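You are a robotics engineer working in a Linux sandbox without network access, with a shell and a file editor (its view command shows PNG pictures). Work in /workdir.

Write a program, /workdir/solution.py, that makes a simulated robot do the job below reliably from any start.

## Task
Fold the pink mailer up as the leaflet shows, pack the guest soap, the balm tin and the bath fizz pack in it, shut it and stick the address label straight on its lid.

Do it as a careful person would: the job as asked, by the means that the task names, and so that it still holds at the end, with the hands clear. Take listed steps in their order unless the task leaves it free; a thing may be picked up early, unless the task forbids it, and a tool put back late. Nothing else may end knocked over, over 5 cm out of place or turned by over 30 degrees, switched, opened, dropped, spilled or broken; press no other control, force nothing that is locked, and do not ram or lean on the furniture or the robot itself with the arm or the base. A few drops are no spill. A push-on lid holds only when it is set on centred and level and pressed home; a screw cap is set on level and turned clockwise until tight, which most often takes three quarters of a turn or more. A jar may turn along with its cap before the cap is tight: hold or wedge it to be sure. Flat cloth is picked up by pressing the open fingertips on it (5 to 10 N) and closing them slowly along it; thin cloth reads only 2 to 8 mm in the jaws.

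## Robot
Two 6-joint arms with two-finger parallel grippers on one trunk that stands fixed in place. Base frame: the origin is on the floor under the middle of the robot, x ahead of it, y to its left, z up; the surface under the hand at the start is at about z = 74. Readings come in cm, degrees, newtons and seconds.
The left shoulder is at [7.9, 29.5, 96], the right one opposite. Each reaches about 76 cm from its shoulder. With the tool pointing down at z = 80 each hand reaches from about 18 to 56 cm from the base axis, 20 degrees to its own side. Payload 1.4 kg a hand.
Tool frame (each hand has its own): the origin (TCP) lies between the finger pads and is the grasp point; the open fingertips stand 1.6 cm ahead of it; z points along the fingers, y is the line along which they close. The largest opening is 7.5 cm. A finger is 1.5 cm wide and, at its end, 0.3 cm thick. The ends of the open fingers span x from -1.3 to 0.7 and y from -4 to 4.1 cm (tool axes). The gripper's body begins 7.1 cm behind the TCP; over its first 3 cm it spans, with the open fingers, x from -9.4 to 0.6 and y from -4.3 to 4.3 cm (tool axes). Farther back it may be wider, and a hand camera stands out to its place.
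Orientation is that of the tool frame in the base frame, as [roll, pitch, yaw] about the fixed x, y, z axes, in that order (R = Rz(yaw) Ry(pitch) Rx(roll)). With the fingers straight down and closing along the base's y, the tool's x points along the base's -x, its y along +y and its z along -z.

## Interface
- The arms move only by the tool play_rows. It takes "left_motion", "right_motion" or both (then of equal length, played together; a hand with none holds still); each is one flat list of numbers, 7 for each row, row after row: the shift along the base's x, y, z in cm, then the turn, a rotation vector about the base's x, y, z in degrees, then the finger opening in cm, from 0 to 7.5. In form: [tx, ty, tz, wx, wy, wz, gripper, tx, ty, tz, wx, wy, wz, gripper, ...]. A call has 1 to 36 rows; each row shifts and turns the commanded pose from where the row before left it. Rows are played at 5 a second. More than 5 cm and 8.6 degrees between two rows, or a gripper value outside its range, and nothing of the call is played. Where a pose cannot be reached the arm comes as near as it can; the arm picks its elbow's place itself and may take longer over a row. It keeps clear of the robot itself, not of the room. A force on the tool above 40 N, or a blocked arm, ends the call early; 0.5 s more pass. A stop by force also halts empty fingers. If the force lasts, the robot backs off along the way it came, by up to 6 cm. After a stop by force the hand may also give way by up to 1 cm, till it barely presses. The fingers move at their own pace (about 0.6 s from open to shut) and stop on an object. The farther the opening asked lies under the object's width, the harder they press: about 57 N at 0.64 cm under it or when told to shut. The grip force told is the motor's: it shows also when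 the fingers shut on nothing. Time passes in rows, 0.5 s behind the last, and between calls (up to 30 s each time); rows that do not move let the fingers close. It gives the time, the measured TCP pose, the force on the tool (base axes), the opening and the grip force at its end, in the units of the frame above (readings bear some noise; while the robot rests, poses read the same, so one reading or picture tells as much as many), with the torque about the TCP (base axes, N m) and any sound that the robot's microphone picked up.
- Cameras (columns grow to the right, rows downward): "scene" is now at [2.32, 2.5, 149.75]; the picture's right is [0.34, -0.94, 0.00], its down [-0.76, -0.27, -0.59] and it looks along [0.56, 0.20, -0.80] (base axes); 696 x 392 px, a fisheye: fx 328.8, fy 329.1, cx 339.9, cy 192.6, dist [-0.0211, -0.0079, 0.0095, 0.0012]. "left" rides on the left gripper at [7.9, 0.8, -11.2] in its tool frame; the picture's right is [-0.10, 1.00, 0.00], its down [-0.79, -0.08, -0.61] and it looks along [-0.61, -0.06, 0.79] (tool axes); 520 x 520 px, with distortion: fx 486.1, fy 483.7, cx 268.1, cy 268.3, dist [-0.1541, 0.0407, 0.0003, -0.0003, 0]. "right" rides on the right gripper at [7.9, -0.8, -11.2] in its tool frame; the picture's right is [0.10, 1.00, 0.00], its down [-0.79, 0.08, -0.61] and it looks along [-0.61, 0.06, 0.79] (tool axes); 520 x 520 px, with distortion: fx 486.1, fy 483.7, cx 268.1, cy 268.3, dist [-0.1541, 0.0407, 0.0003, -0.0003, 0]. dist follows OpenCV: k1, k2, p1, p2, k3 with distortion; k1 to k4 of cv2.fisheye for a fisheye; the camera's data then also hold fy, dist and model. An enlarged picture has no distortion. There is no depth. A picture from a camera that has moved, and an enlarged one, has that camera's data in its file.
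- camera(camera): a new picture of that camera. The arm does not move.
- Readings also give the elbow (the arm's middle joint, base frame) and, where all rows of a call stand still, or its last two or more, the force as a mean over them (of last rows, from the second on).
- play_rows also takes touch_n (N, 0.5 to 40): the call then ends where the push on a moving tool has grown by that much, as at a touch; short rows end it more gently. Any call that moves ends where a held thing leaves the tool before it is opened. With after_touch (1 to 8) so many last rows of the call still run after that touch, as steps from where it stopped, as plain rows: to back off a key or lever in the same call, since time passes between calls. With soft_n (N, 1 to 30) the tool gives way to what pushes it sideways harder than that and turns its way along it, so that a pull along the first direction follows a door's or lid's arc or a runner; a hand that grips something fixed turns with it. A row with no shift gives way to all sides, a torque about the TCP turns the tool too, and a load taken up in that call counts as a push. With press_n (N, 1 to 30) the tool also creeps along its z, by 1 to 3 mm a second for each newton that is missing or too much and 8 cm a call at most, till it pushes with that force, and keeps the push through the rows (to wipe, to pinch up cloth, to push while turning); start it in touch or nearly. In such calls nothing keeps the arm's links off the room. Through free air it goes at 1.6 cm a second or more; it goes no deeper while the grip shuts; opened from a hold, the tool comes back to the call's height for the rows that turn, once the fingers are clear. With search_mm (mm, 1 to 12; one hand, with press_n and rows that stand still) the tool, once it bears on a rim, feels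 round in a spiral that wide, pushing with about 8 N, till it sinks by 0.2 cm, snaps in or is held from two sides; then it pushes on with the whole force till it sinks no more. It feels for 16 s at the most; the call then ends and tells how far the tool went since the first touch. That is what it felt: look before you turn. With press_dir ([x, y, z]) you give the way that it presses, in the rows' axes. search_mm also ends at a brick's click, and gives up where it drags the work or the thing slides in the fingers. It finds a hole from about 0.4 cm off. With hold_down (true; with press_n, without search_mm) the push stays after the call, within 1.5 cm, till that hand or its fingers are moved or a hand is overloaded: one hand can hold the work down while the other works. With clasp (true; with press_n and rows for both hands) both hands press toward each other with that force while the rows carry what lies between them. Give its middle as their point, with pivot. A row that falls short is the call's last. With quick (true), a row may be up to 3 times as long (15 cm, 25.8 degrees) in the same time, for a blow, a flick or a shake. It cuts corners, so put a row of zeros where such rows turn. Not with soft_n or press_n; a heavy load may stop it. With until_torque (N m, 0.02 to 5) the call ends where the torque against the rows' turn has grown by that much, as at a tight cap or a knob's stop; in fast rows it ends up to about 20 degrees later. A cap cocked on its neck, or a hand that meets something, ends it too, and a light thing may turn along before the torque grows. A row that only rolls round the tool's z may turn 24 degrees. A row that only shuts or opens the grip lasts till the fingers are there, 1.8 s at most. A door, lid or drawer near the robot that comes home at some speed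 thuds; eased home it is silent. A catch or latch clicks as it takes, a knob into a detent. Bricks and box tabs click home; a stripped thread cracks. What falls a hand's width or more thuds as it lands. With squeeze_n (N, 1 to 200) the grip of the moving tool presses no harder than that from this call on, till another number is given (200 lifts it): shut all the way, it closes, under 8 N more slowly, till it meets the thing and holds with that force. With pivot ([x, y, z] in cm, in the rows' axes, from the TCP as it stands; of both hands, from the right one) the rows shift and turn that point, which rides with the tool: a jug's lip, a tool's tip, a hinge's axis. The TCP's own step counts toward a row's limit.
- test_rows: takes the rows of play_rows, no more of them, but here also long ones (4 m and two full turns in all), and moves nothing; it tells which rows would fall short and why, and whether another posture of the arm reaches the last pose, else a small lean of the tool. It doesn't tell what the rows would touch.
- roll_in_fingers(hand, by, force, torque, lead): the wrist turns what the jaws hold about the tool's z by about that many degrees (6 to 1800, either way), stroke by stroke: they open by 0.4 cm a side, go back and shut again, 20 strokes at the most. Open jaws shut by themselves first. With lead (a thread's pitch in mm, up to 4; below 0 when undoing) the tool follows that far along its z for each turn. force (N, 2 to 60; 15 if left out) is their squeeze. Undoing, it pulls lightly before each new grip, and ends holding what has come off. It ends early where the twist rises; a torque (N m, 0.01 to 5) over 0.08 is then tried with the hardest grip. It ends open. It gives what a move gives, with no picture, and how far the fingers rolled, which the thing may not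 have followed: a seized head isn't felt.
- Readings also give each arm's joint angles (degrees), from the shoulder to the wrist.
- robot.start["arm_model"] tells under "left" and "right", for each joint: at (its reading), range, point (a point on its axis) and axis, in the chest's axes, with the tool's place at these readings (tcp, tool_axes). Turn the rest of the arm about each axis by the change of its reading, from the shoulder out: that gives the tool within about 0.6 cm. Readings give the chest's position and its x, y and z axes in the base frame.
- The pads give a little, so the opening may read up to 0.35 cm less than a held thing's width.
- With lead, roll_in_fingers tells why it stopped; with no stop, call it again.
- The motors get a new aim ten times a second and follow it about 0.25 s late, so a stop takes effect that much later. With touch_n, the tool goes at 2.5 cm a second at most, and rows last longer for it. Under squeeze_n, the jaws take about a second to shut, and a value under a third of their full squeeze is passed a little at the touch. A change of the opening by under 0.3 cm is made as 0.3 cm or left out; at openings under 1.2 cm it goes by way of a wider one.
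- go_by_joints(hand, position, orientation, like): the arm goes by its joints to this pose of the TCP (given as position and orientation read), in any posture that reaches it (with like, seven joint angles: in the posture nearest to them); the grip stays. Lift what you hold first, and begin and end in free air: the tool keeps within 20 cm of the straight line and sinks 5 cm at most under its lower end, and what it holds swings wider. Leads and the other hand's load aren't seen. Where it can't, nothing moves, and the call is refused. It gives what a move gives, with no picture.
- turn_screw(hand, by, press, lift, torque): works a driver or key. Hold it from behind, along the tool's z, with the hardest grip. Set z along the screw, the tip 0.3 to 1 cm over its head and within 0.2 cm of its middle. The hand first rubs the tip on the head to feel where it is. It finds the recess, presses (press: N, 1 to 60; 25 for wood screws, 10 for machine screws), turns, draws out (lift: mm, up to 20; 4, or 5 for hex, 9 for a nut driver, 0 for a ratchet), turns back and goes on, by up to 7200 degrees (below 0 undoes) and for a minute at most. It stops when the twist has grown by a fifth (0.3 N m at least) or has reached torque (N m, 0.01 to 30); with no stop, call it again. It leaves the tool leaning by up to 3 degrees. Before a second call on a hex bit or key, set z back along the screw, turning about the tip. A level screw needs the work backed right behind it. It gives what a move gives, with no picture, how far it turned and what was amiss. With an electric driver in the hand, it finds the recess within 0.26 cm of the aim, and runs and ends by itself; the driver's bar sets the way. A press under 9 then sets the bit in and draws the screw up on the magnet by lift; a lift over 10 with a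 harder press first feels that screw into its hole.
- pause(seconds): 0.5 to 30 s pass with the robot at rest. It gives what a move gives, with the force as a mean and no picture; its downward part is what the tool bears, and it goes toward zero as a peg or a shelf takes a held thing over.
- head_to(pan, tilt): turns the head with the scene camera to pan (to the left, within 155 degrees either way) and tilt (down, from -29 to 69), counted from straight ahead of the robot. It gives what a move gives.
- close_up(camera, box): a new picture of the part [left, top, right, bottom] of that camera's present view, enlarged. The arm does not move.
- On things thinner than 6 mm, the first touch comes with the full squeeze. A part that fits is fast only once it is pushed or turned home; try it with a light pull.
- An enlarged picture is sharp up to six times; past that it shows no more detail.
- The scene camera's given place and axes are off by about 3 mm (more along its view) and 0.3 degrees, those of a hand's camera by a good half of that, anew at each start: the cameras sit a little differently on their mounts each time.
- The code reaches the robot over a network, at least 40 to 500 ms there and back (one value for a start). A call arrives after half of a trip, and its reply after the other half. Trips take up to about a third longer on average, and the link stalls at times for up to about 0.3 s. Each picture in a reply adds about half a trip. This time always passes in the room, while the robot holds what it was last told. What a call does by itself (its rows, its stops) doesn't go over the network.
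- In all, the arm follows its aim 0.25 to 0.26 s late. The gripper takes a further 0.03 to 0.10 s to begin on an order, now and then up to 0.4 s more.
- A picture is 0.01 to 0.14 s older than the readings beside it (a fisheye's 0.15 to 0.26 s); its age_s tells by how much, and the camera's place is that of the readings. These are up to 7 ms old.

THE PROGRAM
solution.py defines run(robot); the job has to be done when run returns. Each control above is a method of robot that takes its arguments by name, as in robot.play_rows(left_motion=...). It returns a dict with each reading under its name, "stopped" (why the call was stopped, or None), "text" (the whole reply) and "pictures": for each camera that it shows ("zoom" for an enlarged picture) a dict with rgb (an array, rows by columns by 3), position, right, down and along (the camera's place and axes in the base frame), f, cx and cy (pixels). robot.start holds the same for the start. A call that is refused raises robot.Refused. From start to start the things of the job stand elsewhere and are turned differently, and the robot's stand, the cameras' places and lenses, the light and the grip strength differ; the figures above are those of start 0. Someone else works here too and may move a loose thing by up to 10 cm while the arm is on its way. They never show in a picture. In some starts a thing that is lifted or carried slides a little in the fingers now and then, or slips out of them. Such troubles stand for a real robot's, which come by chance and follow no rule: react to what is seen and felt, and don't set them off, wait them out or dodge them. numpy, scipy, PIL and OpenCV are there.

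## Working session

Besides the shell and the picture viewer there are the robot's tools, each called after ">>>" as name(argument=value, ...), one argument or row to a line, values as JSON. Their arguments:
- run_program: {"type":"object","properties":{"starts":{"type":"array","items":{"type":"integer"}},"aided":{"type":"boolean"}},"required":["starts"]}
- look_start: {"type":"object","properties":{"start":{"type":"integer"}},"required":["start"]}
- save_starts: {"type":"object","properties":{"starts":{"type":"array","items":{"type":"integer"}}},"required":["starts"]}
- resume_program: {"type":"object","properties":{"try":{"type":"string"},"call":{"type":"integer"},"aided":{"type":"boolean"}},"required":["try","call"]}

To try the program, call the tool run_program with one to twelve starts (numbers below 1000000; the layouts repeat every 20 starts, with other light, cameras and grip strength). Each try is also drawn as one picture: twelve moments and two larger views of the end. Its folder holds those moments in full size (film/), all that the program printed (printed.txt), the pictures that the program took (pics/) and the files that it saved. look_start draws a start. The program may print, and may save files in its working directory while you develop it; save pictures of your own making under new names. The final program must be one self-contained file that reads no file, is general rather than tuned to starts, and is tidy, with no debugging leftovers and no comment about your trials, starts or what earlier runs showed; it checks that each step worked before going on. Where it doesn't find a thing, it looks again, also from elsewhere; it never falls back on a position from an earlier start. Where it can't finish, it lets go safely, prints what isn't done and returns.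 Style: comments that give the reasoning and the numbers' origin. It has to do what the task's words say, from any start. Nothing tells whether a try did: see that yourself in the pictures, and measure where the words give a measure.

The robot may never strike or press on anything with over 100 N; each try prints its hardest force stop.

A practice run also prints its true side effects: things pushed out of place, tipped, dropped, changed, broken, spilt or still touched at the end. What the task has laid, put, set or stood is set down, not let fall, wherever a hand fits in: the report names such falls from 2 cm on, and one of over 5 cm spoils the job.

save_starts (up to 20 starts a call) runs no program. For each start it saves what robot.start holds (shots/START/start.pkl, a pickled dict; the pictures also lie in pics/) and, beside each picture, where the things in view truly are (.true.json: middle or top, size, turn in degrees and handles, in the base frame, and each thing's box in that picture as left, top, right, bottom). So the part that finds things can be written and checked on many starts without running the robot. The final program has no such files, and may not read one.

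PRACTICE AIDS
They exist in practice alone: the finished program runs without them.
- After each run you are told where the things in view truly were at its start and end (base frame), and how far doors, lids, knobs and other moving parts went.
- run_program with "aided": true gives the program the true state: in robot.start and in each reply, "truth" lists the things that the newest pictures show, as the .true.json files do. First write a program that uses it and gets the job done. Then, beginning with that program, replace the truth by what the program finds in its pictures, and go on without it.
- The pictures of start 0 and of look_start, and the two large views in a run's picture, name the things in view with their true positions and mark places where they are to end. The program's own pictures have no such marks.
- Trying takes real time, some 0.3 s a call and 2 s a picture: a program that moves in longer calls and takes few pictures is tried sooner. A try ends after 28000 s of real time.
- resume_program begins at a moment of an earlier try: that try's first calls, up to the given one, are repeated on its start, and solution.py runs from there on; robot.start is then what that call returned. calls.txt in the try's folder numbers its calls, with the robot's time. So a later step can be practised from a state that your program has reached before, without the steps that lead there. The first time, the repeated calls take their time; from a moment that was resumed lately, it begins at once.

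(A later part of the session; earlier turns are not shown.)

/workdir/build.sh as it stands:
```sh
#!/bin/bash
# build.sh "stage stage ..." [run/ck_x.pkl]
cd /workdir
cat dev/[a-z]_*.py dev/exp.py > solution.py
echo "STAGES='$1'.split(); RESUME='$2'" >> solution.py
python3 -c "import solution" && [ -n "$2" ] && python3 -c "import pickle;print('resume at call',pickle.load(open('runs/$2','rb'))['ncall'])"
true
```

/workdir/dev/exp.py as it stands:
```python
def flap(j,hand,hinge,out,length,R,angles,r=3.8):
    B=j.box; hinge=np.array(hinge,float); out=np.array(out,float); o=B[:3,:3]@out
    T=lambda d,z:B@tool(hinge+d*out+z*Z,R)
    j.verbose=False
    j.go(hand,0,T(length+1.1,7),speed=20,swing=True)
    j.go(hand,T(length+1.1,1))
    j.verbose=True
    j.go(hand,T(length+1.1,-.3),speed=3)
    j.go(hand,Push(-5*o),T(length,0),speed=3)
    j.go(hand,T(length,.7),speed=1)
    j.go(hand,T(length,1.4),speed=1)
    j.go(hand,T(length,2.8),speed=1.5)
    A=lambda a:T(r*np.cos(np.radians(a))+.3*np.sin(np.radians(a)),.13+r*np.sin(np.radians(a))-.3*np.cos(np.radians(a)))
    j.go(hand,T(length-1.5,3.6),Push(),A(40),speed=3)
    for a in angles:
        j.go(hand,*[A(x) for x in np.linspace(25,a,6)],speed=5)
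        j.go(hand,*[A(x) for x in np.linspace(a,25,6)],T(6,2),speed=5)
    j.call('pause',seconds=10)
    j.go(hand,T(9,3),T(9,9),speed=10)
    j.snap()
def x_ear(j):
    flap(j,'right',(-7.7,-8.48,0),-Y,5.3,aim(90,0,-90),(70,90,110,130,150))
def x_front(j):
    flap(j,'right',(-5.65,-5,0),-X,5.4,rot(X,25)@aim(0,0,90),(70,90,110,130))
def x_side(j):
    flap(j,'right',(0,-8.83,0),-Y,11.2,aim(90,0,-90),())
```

>>> resume_program(
  try="010_start5",
  call=44,
  aided=true,
)

```text
start 5: the program ran to its end; ended at 184 s after 21 calls; force stops 0; side effects: gift box is still touched; picture: runs/011_start5/film.png
truly, at the start (base frame, cm): pink mailer middle [40.2, -1.0, 74.1], turned -87.0 degrees; guest soap middle [48.1, 23.7, 75.9], turned -64.0 degrees; pink mailer inside top [40.6, -1.0, 74.3], turned -87.0 degrees; balm tin middle [55.1, 27.2, 75.8], turned -64.0 degrees; bath fizz pack middle [62.1, 30.6, 76.0], turned -64.0 degrees; pink mailer right front ear middle [32.6, -12.3, 74.1], turned to -0.0 degrees (shut 90.0, open 0.0); pink mailer front wall middle [32.0, -1.4, 74.1], turned to 0.0 degrees (shut 90.0, open 0.0); pink mailer right outer wall middle [40.7, -12.5, 74.1], turned to -0.0 degrees (shut 90.0, open 0.0); pink mailer right wall top middle [40.9, -15.5, 74.1], turned to 0.0 degrees (shut 90.0, open 0.0); pink mailer right inner wall middle [41.0, -18.4, 74.1], turned to 0.0 degrees (shut 90.0, open 0.0); pink mailer left front ear middle [31.6, 9.6, 74.1], turned to -0.0 degrees (shut 90.0, open 0.0); pink mailer right back ear middle [48.9, -11.6, 74.1], turned to 0.0 degrees (shut 90.0, open 0.0); pink mailer left outer wall middle [39.7, 10.5, 74.1], turned to -0.0 degrees (shut 90.0, open 0.0); pink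 mailer back wall middle [48.5, -0.7, 74.1], turned to -0.0 degrees (shut 90.0, open 0.0); pink mailer left wall top middle [39.6, 13.5, 74.1], turned to 0.0 degrees (shut 90.0, open 0.0); pink mailer left inner wall middle [39.5, 16.4, 74.1], turned to 0.0 degrees (shut 90.0, open 0.0)
truly, at the end (base frame, cm): pink mailer middle [40.3, -1.0, 74.1], turned -88.0 degrees; guest soap middle [48.1, 23.7, 75.9], turned -64.0 degrees; pink mailer inside top [40.7, -1.0, 74.3], turned -88.0 degrees; bath fizz pack middle [62.1, 30.6, 76.0], turned -64.0 degrees; address label middle [48.3, -43.4, 81.5], turned -80.0 degrees; pink mailer left outer wall middle [39.8, 10.5, 74.2], turned to 0.0 degrees (shut 90.0, open 0.0); pink mailer left wall top middle [39.7, 13.5, 74.2], turned to -0.0 degrees (shut 90.0, open 0.0); pink mailer left front ear middle [31.7, 9.7, 74.2], turned to 0.0 degrees (shut 90.0, open 0.0); pink mailer front wall middle [32.0, -1.3, 74.2], turned to 0.1 degrees (shut 90.0, open 0.0); pink mailer back wall middle [48.6, -0.7, 74.2], turned to 0.0 degrees (shut 90.0, open 0.0); pink mailer left inner wall middle [39.6, 16.4, 74.2], turned to -0.0 degrees (shut 90.0, open 0.0); pink mailer right front ear middle [32.5, -12.3, 74.2], turned to 0.1 degrees (shut 90.0, open 0.0); pink mailer right inner wall middle [40.9, -18.4, 74.1], turned to -0.0 degrees (shut 90.0, open 0.0); pink mailer right wall top middle [40.8, -15.5, 74.1], turned to 0.0 degrees (shut 90.0, open 0.0); pink mailer right outer wall middle [40.7, -12.5, 74.1], turned to -0.0 degrees (shut 90.0, open 0.0); pink mailer left lid wing middle [56.5, 9.2, 74.2], turned to 0.0 degrees (shut 90.0, open 0.0)
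truly, parts that move: pink mailer right front ear turns from 90 (shut) to 0 (open) degrees: -0 at the start, -0 to 2.7 on the way, 0.1 at the end; pink mailer front wall turns from 90 (shut) to 0 (open) degrees: 0 at the start, 0 to 0.1 on the way, 0.1 at the end; pink mailer right outer wall turns from 90 (shut) to 0 (open) degrees: -0 at the start, -0 to -0 on the way, -0 at the end; pink mailer right wall top turns from 90 (shut) to 0 (open) degrees: 0 at the start, 0 to 0 on the way, 0 at the end; pink mailer right inner wall turns from 90 (shut) to 0 (open) degrees: 0 at the start, 0 to 0 on the way, -0 at the end; pink mailer left front ear turns from 90 (shut) to 0 (open) degrees: -0 at the start, -0 to -0 on the way, 0 at the end; pink mailer right back ear turns from 90 (shut) to 0 (open) degrees: 0 at the start, 0 to 0 on the way, 0 at the end; pink mailer left outer wall turns from 90 (shut) to 0 (open) degrees: -0 at the start, -0 to -0 on the way, 0 at the end
```

```bash
cd /workdir; ./L 1 1 600; ./build.sh "x_front" 010_start5/ck_x_hold.pkl
```

```text
runs/011_start5
47 r[ -7.9 -15. 0. ] e[-0.2 -0.1 0.3] box[-0.4 0.2 0.1] 0/0
48 r[ -8.1 -13.6 0.1] e[-0.4 0.2 0.1] box[-0.4 0.3 0.1] -1/0
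49 r[ -8.1 -13.6 0.3] e[-0.4 0.2 -0.4] box[-0.4 0.3 0.1] -1/0 RFe=2
50 r[ -8.1 -13.6 0.3] e[-0.4 0.2 -1.1] box[-0.4 0.3 0.1] -1/0 RFe=3
51 r[ -7.8 -12.2 2.1] e[-0.1 1.6 -0.7] box[-0.4 0.3 0.1] -1/0
52 r[ -7.5 -11.3 2.4] e[0.2 0.2 0.1] box[-0.4 0.3 0.1] -1/0
53 r[-7.7 -9.9 3.6] e[-0. 0.2 0. ] box[-0.4 0.3 0.1] -1/0
54 r[ -7.7 -14.3 2. ] e[0. 0.2 0. ] box[-0.4 0.3 0.1] -1/0
55 r[-7.8 -8.6 3.9] e[-0.1 0.1 0. ] box[-0.4 0.3 0.1] -1/0
56 r[ -7.7 -14.4 2. ] e[-0. 0.1 -0. ] box[-0.4 0.3 0.1] -1/0
57 r[-7.6 -7.3 3.8] e[0.1 0.1 0. ] box[-0.4 0.3 0.1] -1/0
58 r[ -7.8 -14.3 1.9] e[-0.1 0.1 -0.1] box[-0.4 0.3 0.1] -1/0
59 r[-7.5 -6. 3.3] e[0.2 0.2 0.1] box[-0.4 0.3 0.1] -1/0
60 r[ -7.9 -14.3 1.9] e[-0.2 0.2 -0.1] box[-0.4 0.3 0.1] -1/0
61 r[-7.6 -5.3 2.3] e[0.1 0.1 0. ] box[-0.4 0.3 0.1] -1/0
62 r[ -7.9 -14.2 1.9] e[-0.2 0.2 -0.1] box[-0.4 0.3 0.1] -1/0
64 r[ -7.4 -17.3 9. ] e[0.3 0.2 0. ] box[-0.4 0.3 0.1] -1/0
65 snap 091 box[-0.4 0.3 0.1] -1/0
== x_ear done: call 65 t 183.4
resume at call 44
```

>>> resume_program(
  try="010_start5",
  call=44,
  aided=true,
)

```text
start 5: the program ran to its end; ended at 179 s after 19 calls; force stops 0; side effects: gift box is still touched; picture: runs/012_start5/film.png
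truly, at the start (base frame, cm): pink mailer middle [40.2, -1.0, 74.1], turned -87.0 degrees; guest soap middle [48.1, 23.7, 75.9], turned -64.0 degrees; pink mailer inside top [40.6, -1.0, 74.3], turned -87.0 degrees; balm tin middle [55.1, 27.2, 75.8], turned -64.0 degrees; bath fizz pack middle [62.1, 30.6, 76.0], turned -64.0 degrees; pink mailer right front ear middle [32.6, -12.3, 74.1], turned to -0.0 degrees (shut 90.0, open 0.0); pink mailer front wall middle [32.0, -1.4, 74.1], turned to 0.0 degrees (shut 90.0, open 0.0); pink mailer right outer wall middle [40.7, -12.5, 74.1], turned to -0.0 degrees (shut 90.0, open 0.0); pink mailer right wall top middle [40.9, -15.5, 74.1], turned to 0.0 degrees (shut 90.0, open 0.0); pink mailer right inner wall middle [41.0, -18.4, 74.1], turned to 0.0 degrees (shut 90.0, open 0.0); pink mailer left front ear middle [31.6, 9.6, 74.1], turned to -0.0 degrees (shut 90.0, open 0.0); pink mailer right back ear middle [48.9, -11.6, 74.1], turned to 0.0 degrees (shut 90.0, open 0.0); pink mailer left outer wall middle [39.7, 10.5, 74.1], turned to -0.0 degrees (shut 90.0, open 0.0); pink mailer back wall middle [48.5, -0.7, 74.1], turned to -0.0 degrees (shut 90.0, open 0.0); pink mailer left wall top middle [39.6, 13.5, 74.1], turned to 0.0 degrees (shut 90.0, open 0.0); pink mailer left inner wall middle [39.5, 16.4, 74.1], turned to 0.0 degrees (shut 90.0, open 0.0)
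truly, at the end (base frame, cm): pink mailer middle [40.5, -1.1, 74.1], turned -86.0 degrees; guest soap middle [48.1, 23.7, 75.9], turned -64.0 degrees; pink mailer inside top [40.9, -1.0, 74.3], turned -86.0 degrees; bath fizz pack middle [62.1, 30.6, 76.0], turned -64.0 degrees; address label middle [48.3, -43.4, 81.5], turned -80.0 degrees; pink mailer left outer wall middle [39.7, 10.4, 74.2], turned to 0.0 degrees (shut 90.0, open 0.0); pink mailer left wall top middle [39.6, 13.4, 74.2], turned to -0.0 degrees (shut 90.0, open 0.0); pink mailer left front ear middle [31.6, 9.4, 74.2], turned to 0.0 degrees (shut 90.0, open 0.0); pink mailer left back ear middle [47.9, 10.4, 74.2], turned to 0.0 degrees (shut 90.0, open 0.0); pink mailer front wall middle [32.2, -1.6, 74.1], turned to 0.0 degrees (shut 90.0, open 0.0); pink mailer back wall middle [48.8, -0.5, 74.2], turned to 0.0 degrees (shut 90.0, open 0.0); pink mailer left inner wall middle [39.4, 16.3, 74.2], turned to -0.0 degrees (shut 90.0, open 0.0); pink mailer right front ear middle [33.0, -12.5, 74.2], turned to 0.0 degrees (shut 90.0, open 0.0); pink mailer left lid wing middle [56.4, 9.6, 74.2], turned to 0.0 degrees (shut 90.0, open 0.0); pink mailer right outer wall middle [41.2, -12.5, 74.2], turned to 0.0 degrees (shut 90.0, open 0.0); pink mailer lid middle [56.9, 0.0, 74.2], turned to -0.0 degrees (shut 90.0, open 0.0)
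truly, parts that move: pink mailer right front ear turns from 90 (shut) to 0 (open) degrees: -0 at the start, -0 to -0 on the way, 0 at the end; pink mailer front wall turns from 90 (shut) to 0 (open) degrees: 0 at the start, 0 to 0 on the way, 0 at the end; pink mailer right outer wall turns from 90 (shut) to 0 (open) degrees: -0 at the start, -0 to -0 on the way, 0 at the end; pink mailer right wall top turns from 90 (shut) to 0 (open) degrees: 0 at the start, 0 to 0 on the way, -0 at the end; pink mailer right inner wall turns from 90 (shut) to 0 (open) degrees: 0 at the start, 0 to 0 on the way, -0 at the end; pink mailer left front ear turns from 90 (shut) to 0 (open) degrees: -0 at the start, -0 to -0 on the way, 0 at the end; pink mailer right back ear turns from 90 (shut) to 0 (open) degrees: 0 at the start, 0 to 0 on the way, 0 at the end; pink mailer left outer wall turns from 90 (shut) to 0 (open) degrees: -0 at the start, -0 to -0 on the way, 0 at the end
```

```bash
cd /workdir; ./L 1 1 600
```

```text
runs/012_start5
47 r[-12.5 -5.1 0.3] e[-0.3 -0.1 0.6] box[-0.4 0.2 0.1] 0/0
48 r[-7.8 -3.8 1.7] e[3.2 1.2 1.7] box[-0.2 0.2 0.1] 1/0
49 r[-7.8 -3.8 1.7] e[3.3 1.2 1. ] box[-0.2 0.2 0.1] 1/0
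50 r[-7.8 -3.9 1.8] e[3.3 1.1 0.4] box[-0.2 0.2 0.1] 1/0
51 r[-7.8 -4. 3.1] e[3.2 1. 0.3] box[-0.2 0.2 0.1] 1/0
52 r[-8.8 -4.9 2.3] e[-0. 0.1 -0.1] box[-0.2 0.2 0.1] 1/0
53 r[-7.3 -5. 3.5] e[-0.1 0. -0.1] box[-0.2 0.2 0.1] 1/0
54 r[-11.6 -5.1 2.1] e[ 0.1 -0.1 0.1] box[-0.2 0.2 0.1] 1/0
55 r[-6.1 -4.9 3.8] e[-0.1 0.1 -0.1] box[-0.2 0.2 0.1] 1/0
56 r[-11.7 -5.2 2. ] e[-0. -0.2 -0. ] box[-0.2 0.2 0.1] 1/0
57 r[-4.7 -4.9 3.7] e[-0.1 0.1 -0.1] box[-0.2 0.2 0.1] 1/0
58 r[-11.6 -5.1 2. ] e[ 0. -0.1 -0. ] box[-0.2 0.2 0.1] 1/0
59 r[-3.5 -4.8 3.2] e[-0. 0.2 -0. ] box[-0.2 0.2 0.1] 1/0
60 r[-11.8 -4.9 2. ] e[-0.1 0.1 0. ] box[-0.2 0.2 0.1] 1/0
62 r[-14.5 -5. 9.4] e[0.1 0. 0.4] box[-0.2 0.2 0.1] 1/0
63 snap 089 box[-0.2 0.2 0.1] 1/0
== x_front done: call 63 t 178.4
```

```bash
cd /workdir && ls dev runs && cat build.sh L
```

```text
dev:
a_kin.py
b_model.py
c_see.py
d_move.py
e_job.py
exp.py
kin0.py
lib.py
probe.pkl
t1.py
t2.py
t3.py
t4.py
t5.py
x1.py
z_dev.py

runs:
002_start2
003_start2
004_start2
005_start17
006_start17
007_start17
008_start17
009_start5
010_start5
011_start5
012_start5
#!/bin/bash
# build.sh "stage stage ..." [run/ck_x.pkl]
cd /workdir
cat dev/[a-z]_*.py dev/exp.py > solution.py
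echo "STAGES='$1'.split(); RESUME='$2'" >> solution.py
python3 -c "import solution" && [ -n "$2" ] && python3 -c "import pickle;print('resume at call',pickle.load(open('runs/$2','rb'))['ncall'])"
true
#!/bin/bash
# L [n pics] [cols] [width] : log of the last run and a montage of its last pictures
cd /workdir; d=$(ls -d runs/* | sort -V | tail -1); echo $d; cut -c1-230 $d/log.txt | tail -${4:-70}
python3 mont.py pics/m.png ${2:-3} ${3:-440} $(ls $d/pics/*.png | sort -V | tail -${1:-6})
```

```bash
cd /workdir && cat dev/a_kin.py dev/b_model.py dev/c_see.py
```

```text
import numpy as np
import cv2
from scipy.spatial.transform import Rotation as Rot
from scipy.optimize import least_squares

HANDS = ("left", "right")
SIDE = {"left": 1, "right": -1}
X, Y, Z = np.eye(3)


def unit(v):
    v = np.asarray(v, float)
    return v / np.linalg.norm(v)


def rot(axis, deg):
    return cv2.Rodrigues(unit(axis) * np.radians(deg))[0]


def rotvec(R):
    """Rotation vector of R in degrees."""
    return Rot.from_matrix(R).as_rotvec(degrees=True)


def from_rotvec(w):
    return cv2.Rodrigues(np.radians(np.asarray(w, float)))[0]


def pose(R=None, p=(0, 0, 0)):
    T = np.eye(4)
    if R is not None:
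        T[:3, :3] = R
    T[:3, 3] = p
    return T


def inv(T):
    return pose(T[:3, :3].T, -T[:3, :3].T @ T[:3, 3])


def apply(T, pts):
    return np.asarray(pts, float) @ T[:3, :3].T + T[:3, 3]


def about(point, axis, deg):
    R = rot(axis, deg)
    return pose(R, np.asarray(point) - R @ point)


UPPER, FORE, FORE_BEND, WRIST = 26.4, np.hypot(24.5, 6.0), np.degrees(np.arctan2(6.0, 24.5)), 7.4
TOOL_HOME = np.array([[0., 0, 1], [0, 1, 0], [-1, 0, 0]])
TCP_FROM_WRIST = np.array([4.4, 0, 16.63])
LOW = np.array([-140., -88, 2, -88, -88, -118])
HIGH = np.array([140., 118, 175, 88, 88, 118])


def links(hand, q):
    """Frames at the shoulder, elbow, wrist pitch, wrist centre and TCP."""
    T1 = pose(rot(Z, q[0]), (6, 30 * SIDE[hand], 96)) @ pose(rot(Y, q[1]), (2, 0, 0))
    T2 = T1 @ pose(rot(Y, q[2] - 90), (0, 0, UPPER))
    T3 = T2 @ pose(rot(Y, q[3]), (24.5, 0, 6))
    T4 = T3 @ pose(rot(Z, q[4]) @ rot(X, q[5]) @ TOOL_HOME, (WRIST, 0, 0))
    return T1, T2, T3, T4, T4 @ pose(p=TCP_FROM_WRIST)


def fk(hand, q):
    return links(hand, q)[-1]


def ik(hand, T):
    """Joint angles for a TCP pose and the margin (degrees) to the nearest limit; below 0 it is out of reach."""
    R = T[:3, :3]
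    w = T[:3, 3] - R @ TCP_FROM_WRIST - (6, 30 * SIDE[hand], 96)
    q1 = np.degrees(np.arctan2(w[1], w[0]))
    M = rot(Z, -q1) @ R @ TOOL_HOME.T
    pitch = np.arctan2(-M[2, 0], M[0, 0])
    if pitch < -np.pi / 2:
        pitch += 2 * np.pi
    q5 = np.degrees(np.arcsin(np.clip(M[1, 0], -1, 1)))
    q6 = np.degrees(np.arctan2(-M[1, 2], M[1, 1]))
    r, h = np.hypot(w[0], w[1]) - 2 - WRIST * np.cos(pitch), w[2] + WRIST * np.sin(pitch)
    d = np.hypot(r, h)
    bend = np.degrees(np.arccos(np.clip((d * d - UPPER ** 2 - FORE ** 2) / (2 * UPPER * FORE), -1, 1)))
    q2 = np.degrees(np.arctan2(r, h) - np.arccos(np.clip((d * d + UPPER ** 2 - FORE ** 2) / (2 * UPPER * d), -1, 1)))
    q3 = bend + FORE_BEND
    q = np.array([q1, q2, q3, np.degrees(pitch) - q2 - q3 + 90, q5, q6])
    return q, min((q - LOW).min(), (HIGH - q).min(), 5 * (UPPER + FORE - 0.5 - d))


def read_joints(hand, reply):
    a, s = reply[hand + "_joint angles"], SIDE[hand]
    return np.array([-s * a[0], a[1], a[3], a[4], s * (a[5] - 90), -s * a[6]])


def read_pose(hand, reply):
    return pose(Rot.from_euler("xyz", reply[hand + "_orientation"], degrees=True).as_matrix(), reply[hand + "_position"])


def blend(A, B, t):
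    return pose(from_rotvec(t * rotvec(B[:3, :3] @ A[:3, :3].T)) @ A[:3, :3], (1 - t) * A[:3, 3] + t * B[:3, 3])


def aim(heading, tilt, roll=0):
    """Tool axes: the fingers point down, leaning by tilt toward heading; at roll 0 the camera is on the near side."""
    return rot(Z, heading) @ rot(Y, -tilt) @ rot(Z, roll) @ np.diag([-1., 1, -1])


def jacobian(hand, q, point):
    """Shift (m) of a point of the tool and the tool's turn, for each radian of each joint."""
    T1, T2, T3, T4, T = links(hand, q)
    axes = [Z, T1[:3, 1], T2[:3, 1], T3[:3, 1], T3[:3, 2], T4[:3, 2]]
    origins = [np.array([6, 30 * SIDE[hand], 96])] + [F[:3, 3] for F in (T1, T2, T3, T4, T4)]
    return np.array([np.r_[np.cross(a, apply(T, point) - o) / 100, a] for a, o in zip(axes, origins)]).T


CARD = 0.26


def _mirrored(half):
    return half + [(u, -v) for u, v in reversed(half)]


def _panels():
    notch = [(-11.05 + 1.1 * np.cos(a), 1.1 * np.sin(a)) for a in np.radians([90, 65, 40, 15])]
    ear = [(5.95, 8.48), (5.95, 13.45), (6.3, 13.8), (9.2, 13.8), (10.6, 11.4), (10.8, 8.48)]
    P = {
        "base": (None, (0, 0), None, _mirrored([(5.65, 8.83), (-5.65, 8.83)])),
        "front": ("base", (-5.65, 0), Y, _mirrored([(-5.65, 8.6), (-11.05, 8.6)] + notch)),
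        "back": ("base", (5.65, 0), -Y, _mirrored([(5.65, 8.6), (11.0, 8.6)])),
        "lid": ("back", (10.96, 0), -Y, _mirrored([(10.96, 7.83), (22.1, 7.83)])),
        "tuck": ("lid", (21.96, 0), -Y, _mirrored([(21.96, 7.35), (24.9, 7.35), (25.9, 7.05), (26.65, 6.3), (26.95, 5.3)])),
    }
    for hand, s in SIDE.items():
        def side(points, su=1):
            return [(su * u, s * v) for u, v in points]
        P[hand + " outer"] = ("base", (0, s * 8.83), s * X, side([(5.78, 8.83), (5.78, 14.24), (-5.78, 14.24), (-5.78, 8.83)]))
        P[hand + " top"] = (hand + " outer", (0, s * 14.12), s * X, side([(5.38, 14.12), (5.38, 14.82), (-5.38, 14.82), (-5.38, 14.12)]))
        P[hand + " inner"] = (hand + " top", (0, s * 14.82), s * X, side([(5.38, 14.82), (5.15, 20.02), (-5.15, 20.02), (-5.38, 14.82)]))
        P[hand + " front ear"] = ("front", (0, s * 8.48), s * X, side(ear, -1))
        P[hand + " back ear"] = ("back", (0, s * 8.48), s * X, side(ear))
        P[hand + " wing"] = ("lid", (0, s * 7.7), s * X, side(
            [(11.25, 7.7), (11.45, 8.7), (12.3, 9.85), (13.9, 11.1), (16.0, 12.2), (19.95, 12.2), (21.45, 7.7)]))
    return P


PANELS = _panels()


def panel_poses(angles):
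    out = {}
    for name, (parent, pivot, axis, _) in PANELS.items():
        out[name] = pose(p=(0, 0, CARD / 2)) if parent is None else out[parent] @ about((*pivot, 0), axis, angles.get(name, 0))
    return out


class View:
    def __init__(self, pic):
        self.rgb = np.asarray(pic["rgb"], np.float32)
        axes = np.c_[pic["right"], pic["down"], pic["along"]]
        self.T = pose(Rot.from_matrix(axes).as_matrix(), pic["position"])
        self.f, self.c = np.array([pic["f"], pic.get("fy", pic["f"])]), np.array([pic["cx"], pic["cy"]])
        self.model, self.k = pic.get("model"), pic.get("dist")

    def pixels(self, cam):
        """Pixels of points given in the camera's own frame."""
        xy = cam[..., :2] / np.maximum(cam[..., 2:], 1e-3)
        r2 = (xy ** 2).sum(-1, keepdims=True) + 1e-12
        if self.model == "fisheye":
            t = np.arctan(np.sqrt(r2))
            xy = xy * t * np.polyval([*self.k[3::-1], 1], t * t) / np.sqrt(r2)
        elif self.model:
            r2 = np.minimum(r2, 1.5)
            xy = xy * (1 + self.k[0] * r2 + self.k[1] * r2 ** 2 + self.k[4] * r2 ** 3)
        return xy * self.f + self.c

    def project(self, pts):
        return self.pixels(apply(inv(self.T), pts))

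    def inside(self, px, margin=2):
        h, w = self.rgb.shape[:2]
        return (px[..., 0] >= margin) & (px[..., 0] < w - 1 - margin) & (px[..., 1] >= margin) & (px[..., 1] < h - 1 - margin)

    def sample(self, px, image=None):
        px = np.asarray(px, np.float32)
        return cv2.remap(self.rgb if image is None else image, px[..., 0], px[..., 1], cv2.INTER_LINEAR)


def pinkness(rgb):
    return (rgb[..., 0] + rgb[..., 2] - 2 * rgb[..., 1]) / (rgb.sum(-1) + 30)


def flat_mask(scale, size, turn=0.0):
    """The flat blank seen from above: rows run along x, columns along y, the base's middle in the centre."""
    mask = np.zeros((size, size), np.uint8)
    for panel in PANELS.values():
        pts = np.array(panel[3]) @ rot(Z, turn)[:2, :2].T
        cv2.fillPoly(mask, [np.round(16 * (pts[:, ::-1] * scale + size // 2)).astype(np.int32)], 1, shift=4)
    return mask


def flat_outline():
    scale, size = 40, 2400
    mask = flat_mask(scale, size)
    c = max(cv2.findContours(mask, cv2.RETR_EXTERNAL, cv2.CHAIN_APPROX_NONE)[0], key=len)[:, 0, ::-1].astype(float)
    t = np.roll(c, -5, 0) - np.roll(c, 5, 0)
    n = (np.c_[t[:, 1], -t[:, 0]] / (np.linalg.norm(t, axis=1)[:, None] + 1e-9))[::12]
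    c = c[::12]
    free = mask[tuple((c + 0.6 * scale * n).astype(int).T)] == 0
    return np.c_[(c[free] - size // 2) / scale, np.full(free.sum(), CARD)], np.c_[n[free], np.zeros(free.sum())]


OUTLINE, OUTWARD = flat_outline()


def nudge(x):
    return pose(from_rotvec(x[3:6]), x[:3])


def level(x, y, z, yaw):
    return pose(rot(Z, yaw), (x, y, z))


def yaw_of(T):
    return np.degrees(np.arctan2(T[1, 0], T[0, 0]))


def search_blank(view, table):
    scale, size = 2, 121
    x, y = np.meshgrid(np.arange(-20, 100, 1 / scale), np.arange(-70, 70, 1 / scale), indexing="ij")
    rgb = cv2.GaussianBlur(view.sample(view.project(np.stack([x, y, np.full_like(x, table)], -1))), (0, 0), 0.8)
    p = pinkness(rgb)
    lit = rgb.mean(-1) > 90
    wood = np.percentile(p[lit & (x > 20) & (x < 65) & (abs(y) < 45)], 35)
    seen = ((p > wood + 0.05) & lit).astype(np.float32) - ((p < wood + 0.03) & lit)
    best = (-1,)
    for yaw in range(-180, 180, 3):
        mask = flat_mask(scale, size, yaw)
        template = 1.5 * mask.astype(np.float32) - 0.5 * cv2.dilate(mask, np.ones((9, 9))).astype(np.float32)
        _, score, _, (col, row) = cv2.minMaxLoc(cv2.matchTemplate(seen, template, cv2.TM_CCORR))
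        at = row + size // 2, col + size // 2
        best = max(best, (score / abs(template).sum(), x[at], y[at], table, yaw))
    return level(*best[1:]) if best[0] > 0.35 else None


class Sighting:
    """The flat blank's outline matched in one picture; blank is its pose in the camera's frame."""

    def __init__(self, view, blank, reaches):
        self.view, self.blank = view, blank
        rgb = view.rgb
        pink = cv2.GaussianBlur(rgb[..., 0] + rgb[..., 2] - 2 * rgb[..., 1], (0, 0), 1.2)
        box = np.ones((9, 9))
        dark = (rgb.mean(-1) < 0.5 * np.percentile(rgb.mean(-1), 80)).astype(np.uint8)
        hidden = cv2.dilate(cv2.morphologyEx(dark, cv2.MORPH_OPEN, box), box).astype(np.float32)
        x = np.zeros(6)
        for reach in reaches:
            p, along, out = (view.pixels(apply(self.blank, OUTLINE + 0.05 * d)) for d in (0, np.cross(Z, OUTWARD), OUTWARD))
            n = (along - p)[:, ::-1] * (-1, 1)
            n *= (np.sign(((out - p) * n).sum(1)) / (np.linalg.norm(n, axis=1) + 1e-9))[:, None]
            steps = np.linspace(-reach, reach, max(41, 2 * reach + 1))
            line = p[:, None] + steps[:, None] * n[:, None]
            if reach > 5:
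                edge = -np.gradient(view.sample(line, pink), steps, axis=1)
            else:
                slope = np.gradient(view.sample(line), steps, axis=1)
                edge = np.linalg.norm(slope, axis=-1) * (slope[..., 2] < 0)
            clear = view.inside(line, 4) & (view.sample(line, hidden) < 0.1)
            edge *= clear
            k = edge.argmax(1)
            visible = clear[:, len(steps) // 2]
            ok = (edge.max(1) > 3) & view.inside(p) & (k > 0) & (k < len(steps) - 1)
            self.points, self.normals, self.found = OUTLINE[ok], n[ok], line[ok, k[ok]]
            fit = least_squares(lambda x: np.r_[self.misfit(blank @ nudge(x)), x / (2, 2, 2, 4, 4, 4)], x, loss="cauchy", f_scale=reach / 6)
            x, self.blank = fit.x, blank @ nudge(fit.x)
        hits = (abs(self.misfit(self.blank)) < 1.5).sum()
        self.good = hits > 70 and hits > 0.7 * visible.sum()
        self.information = fit.jac.T @ fit.jac

    def misfit(self, blank):
        return ((self.view.pixels(apply(blank, self.points)) - self.found) * self.normals).sum(1)
```

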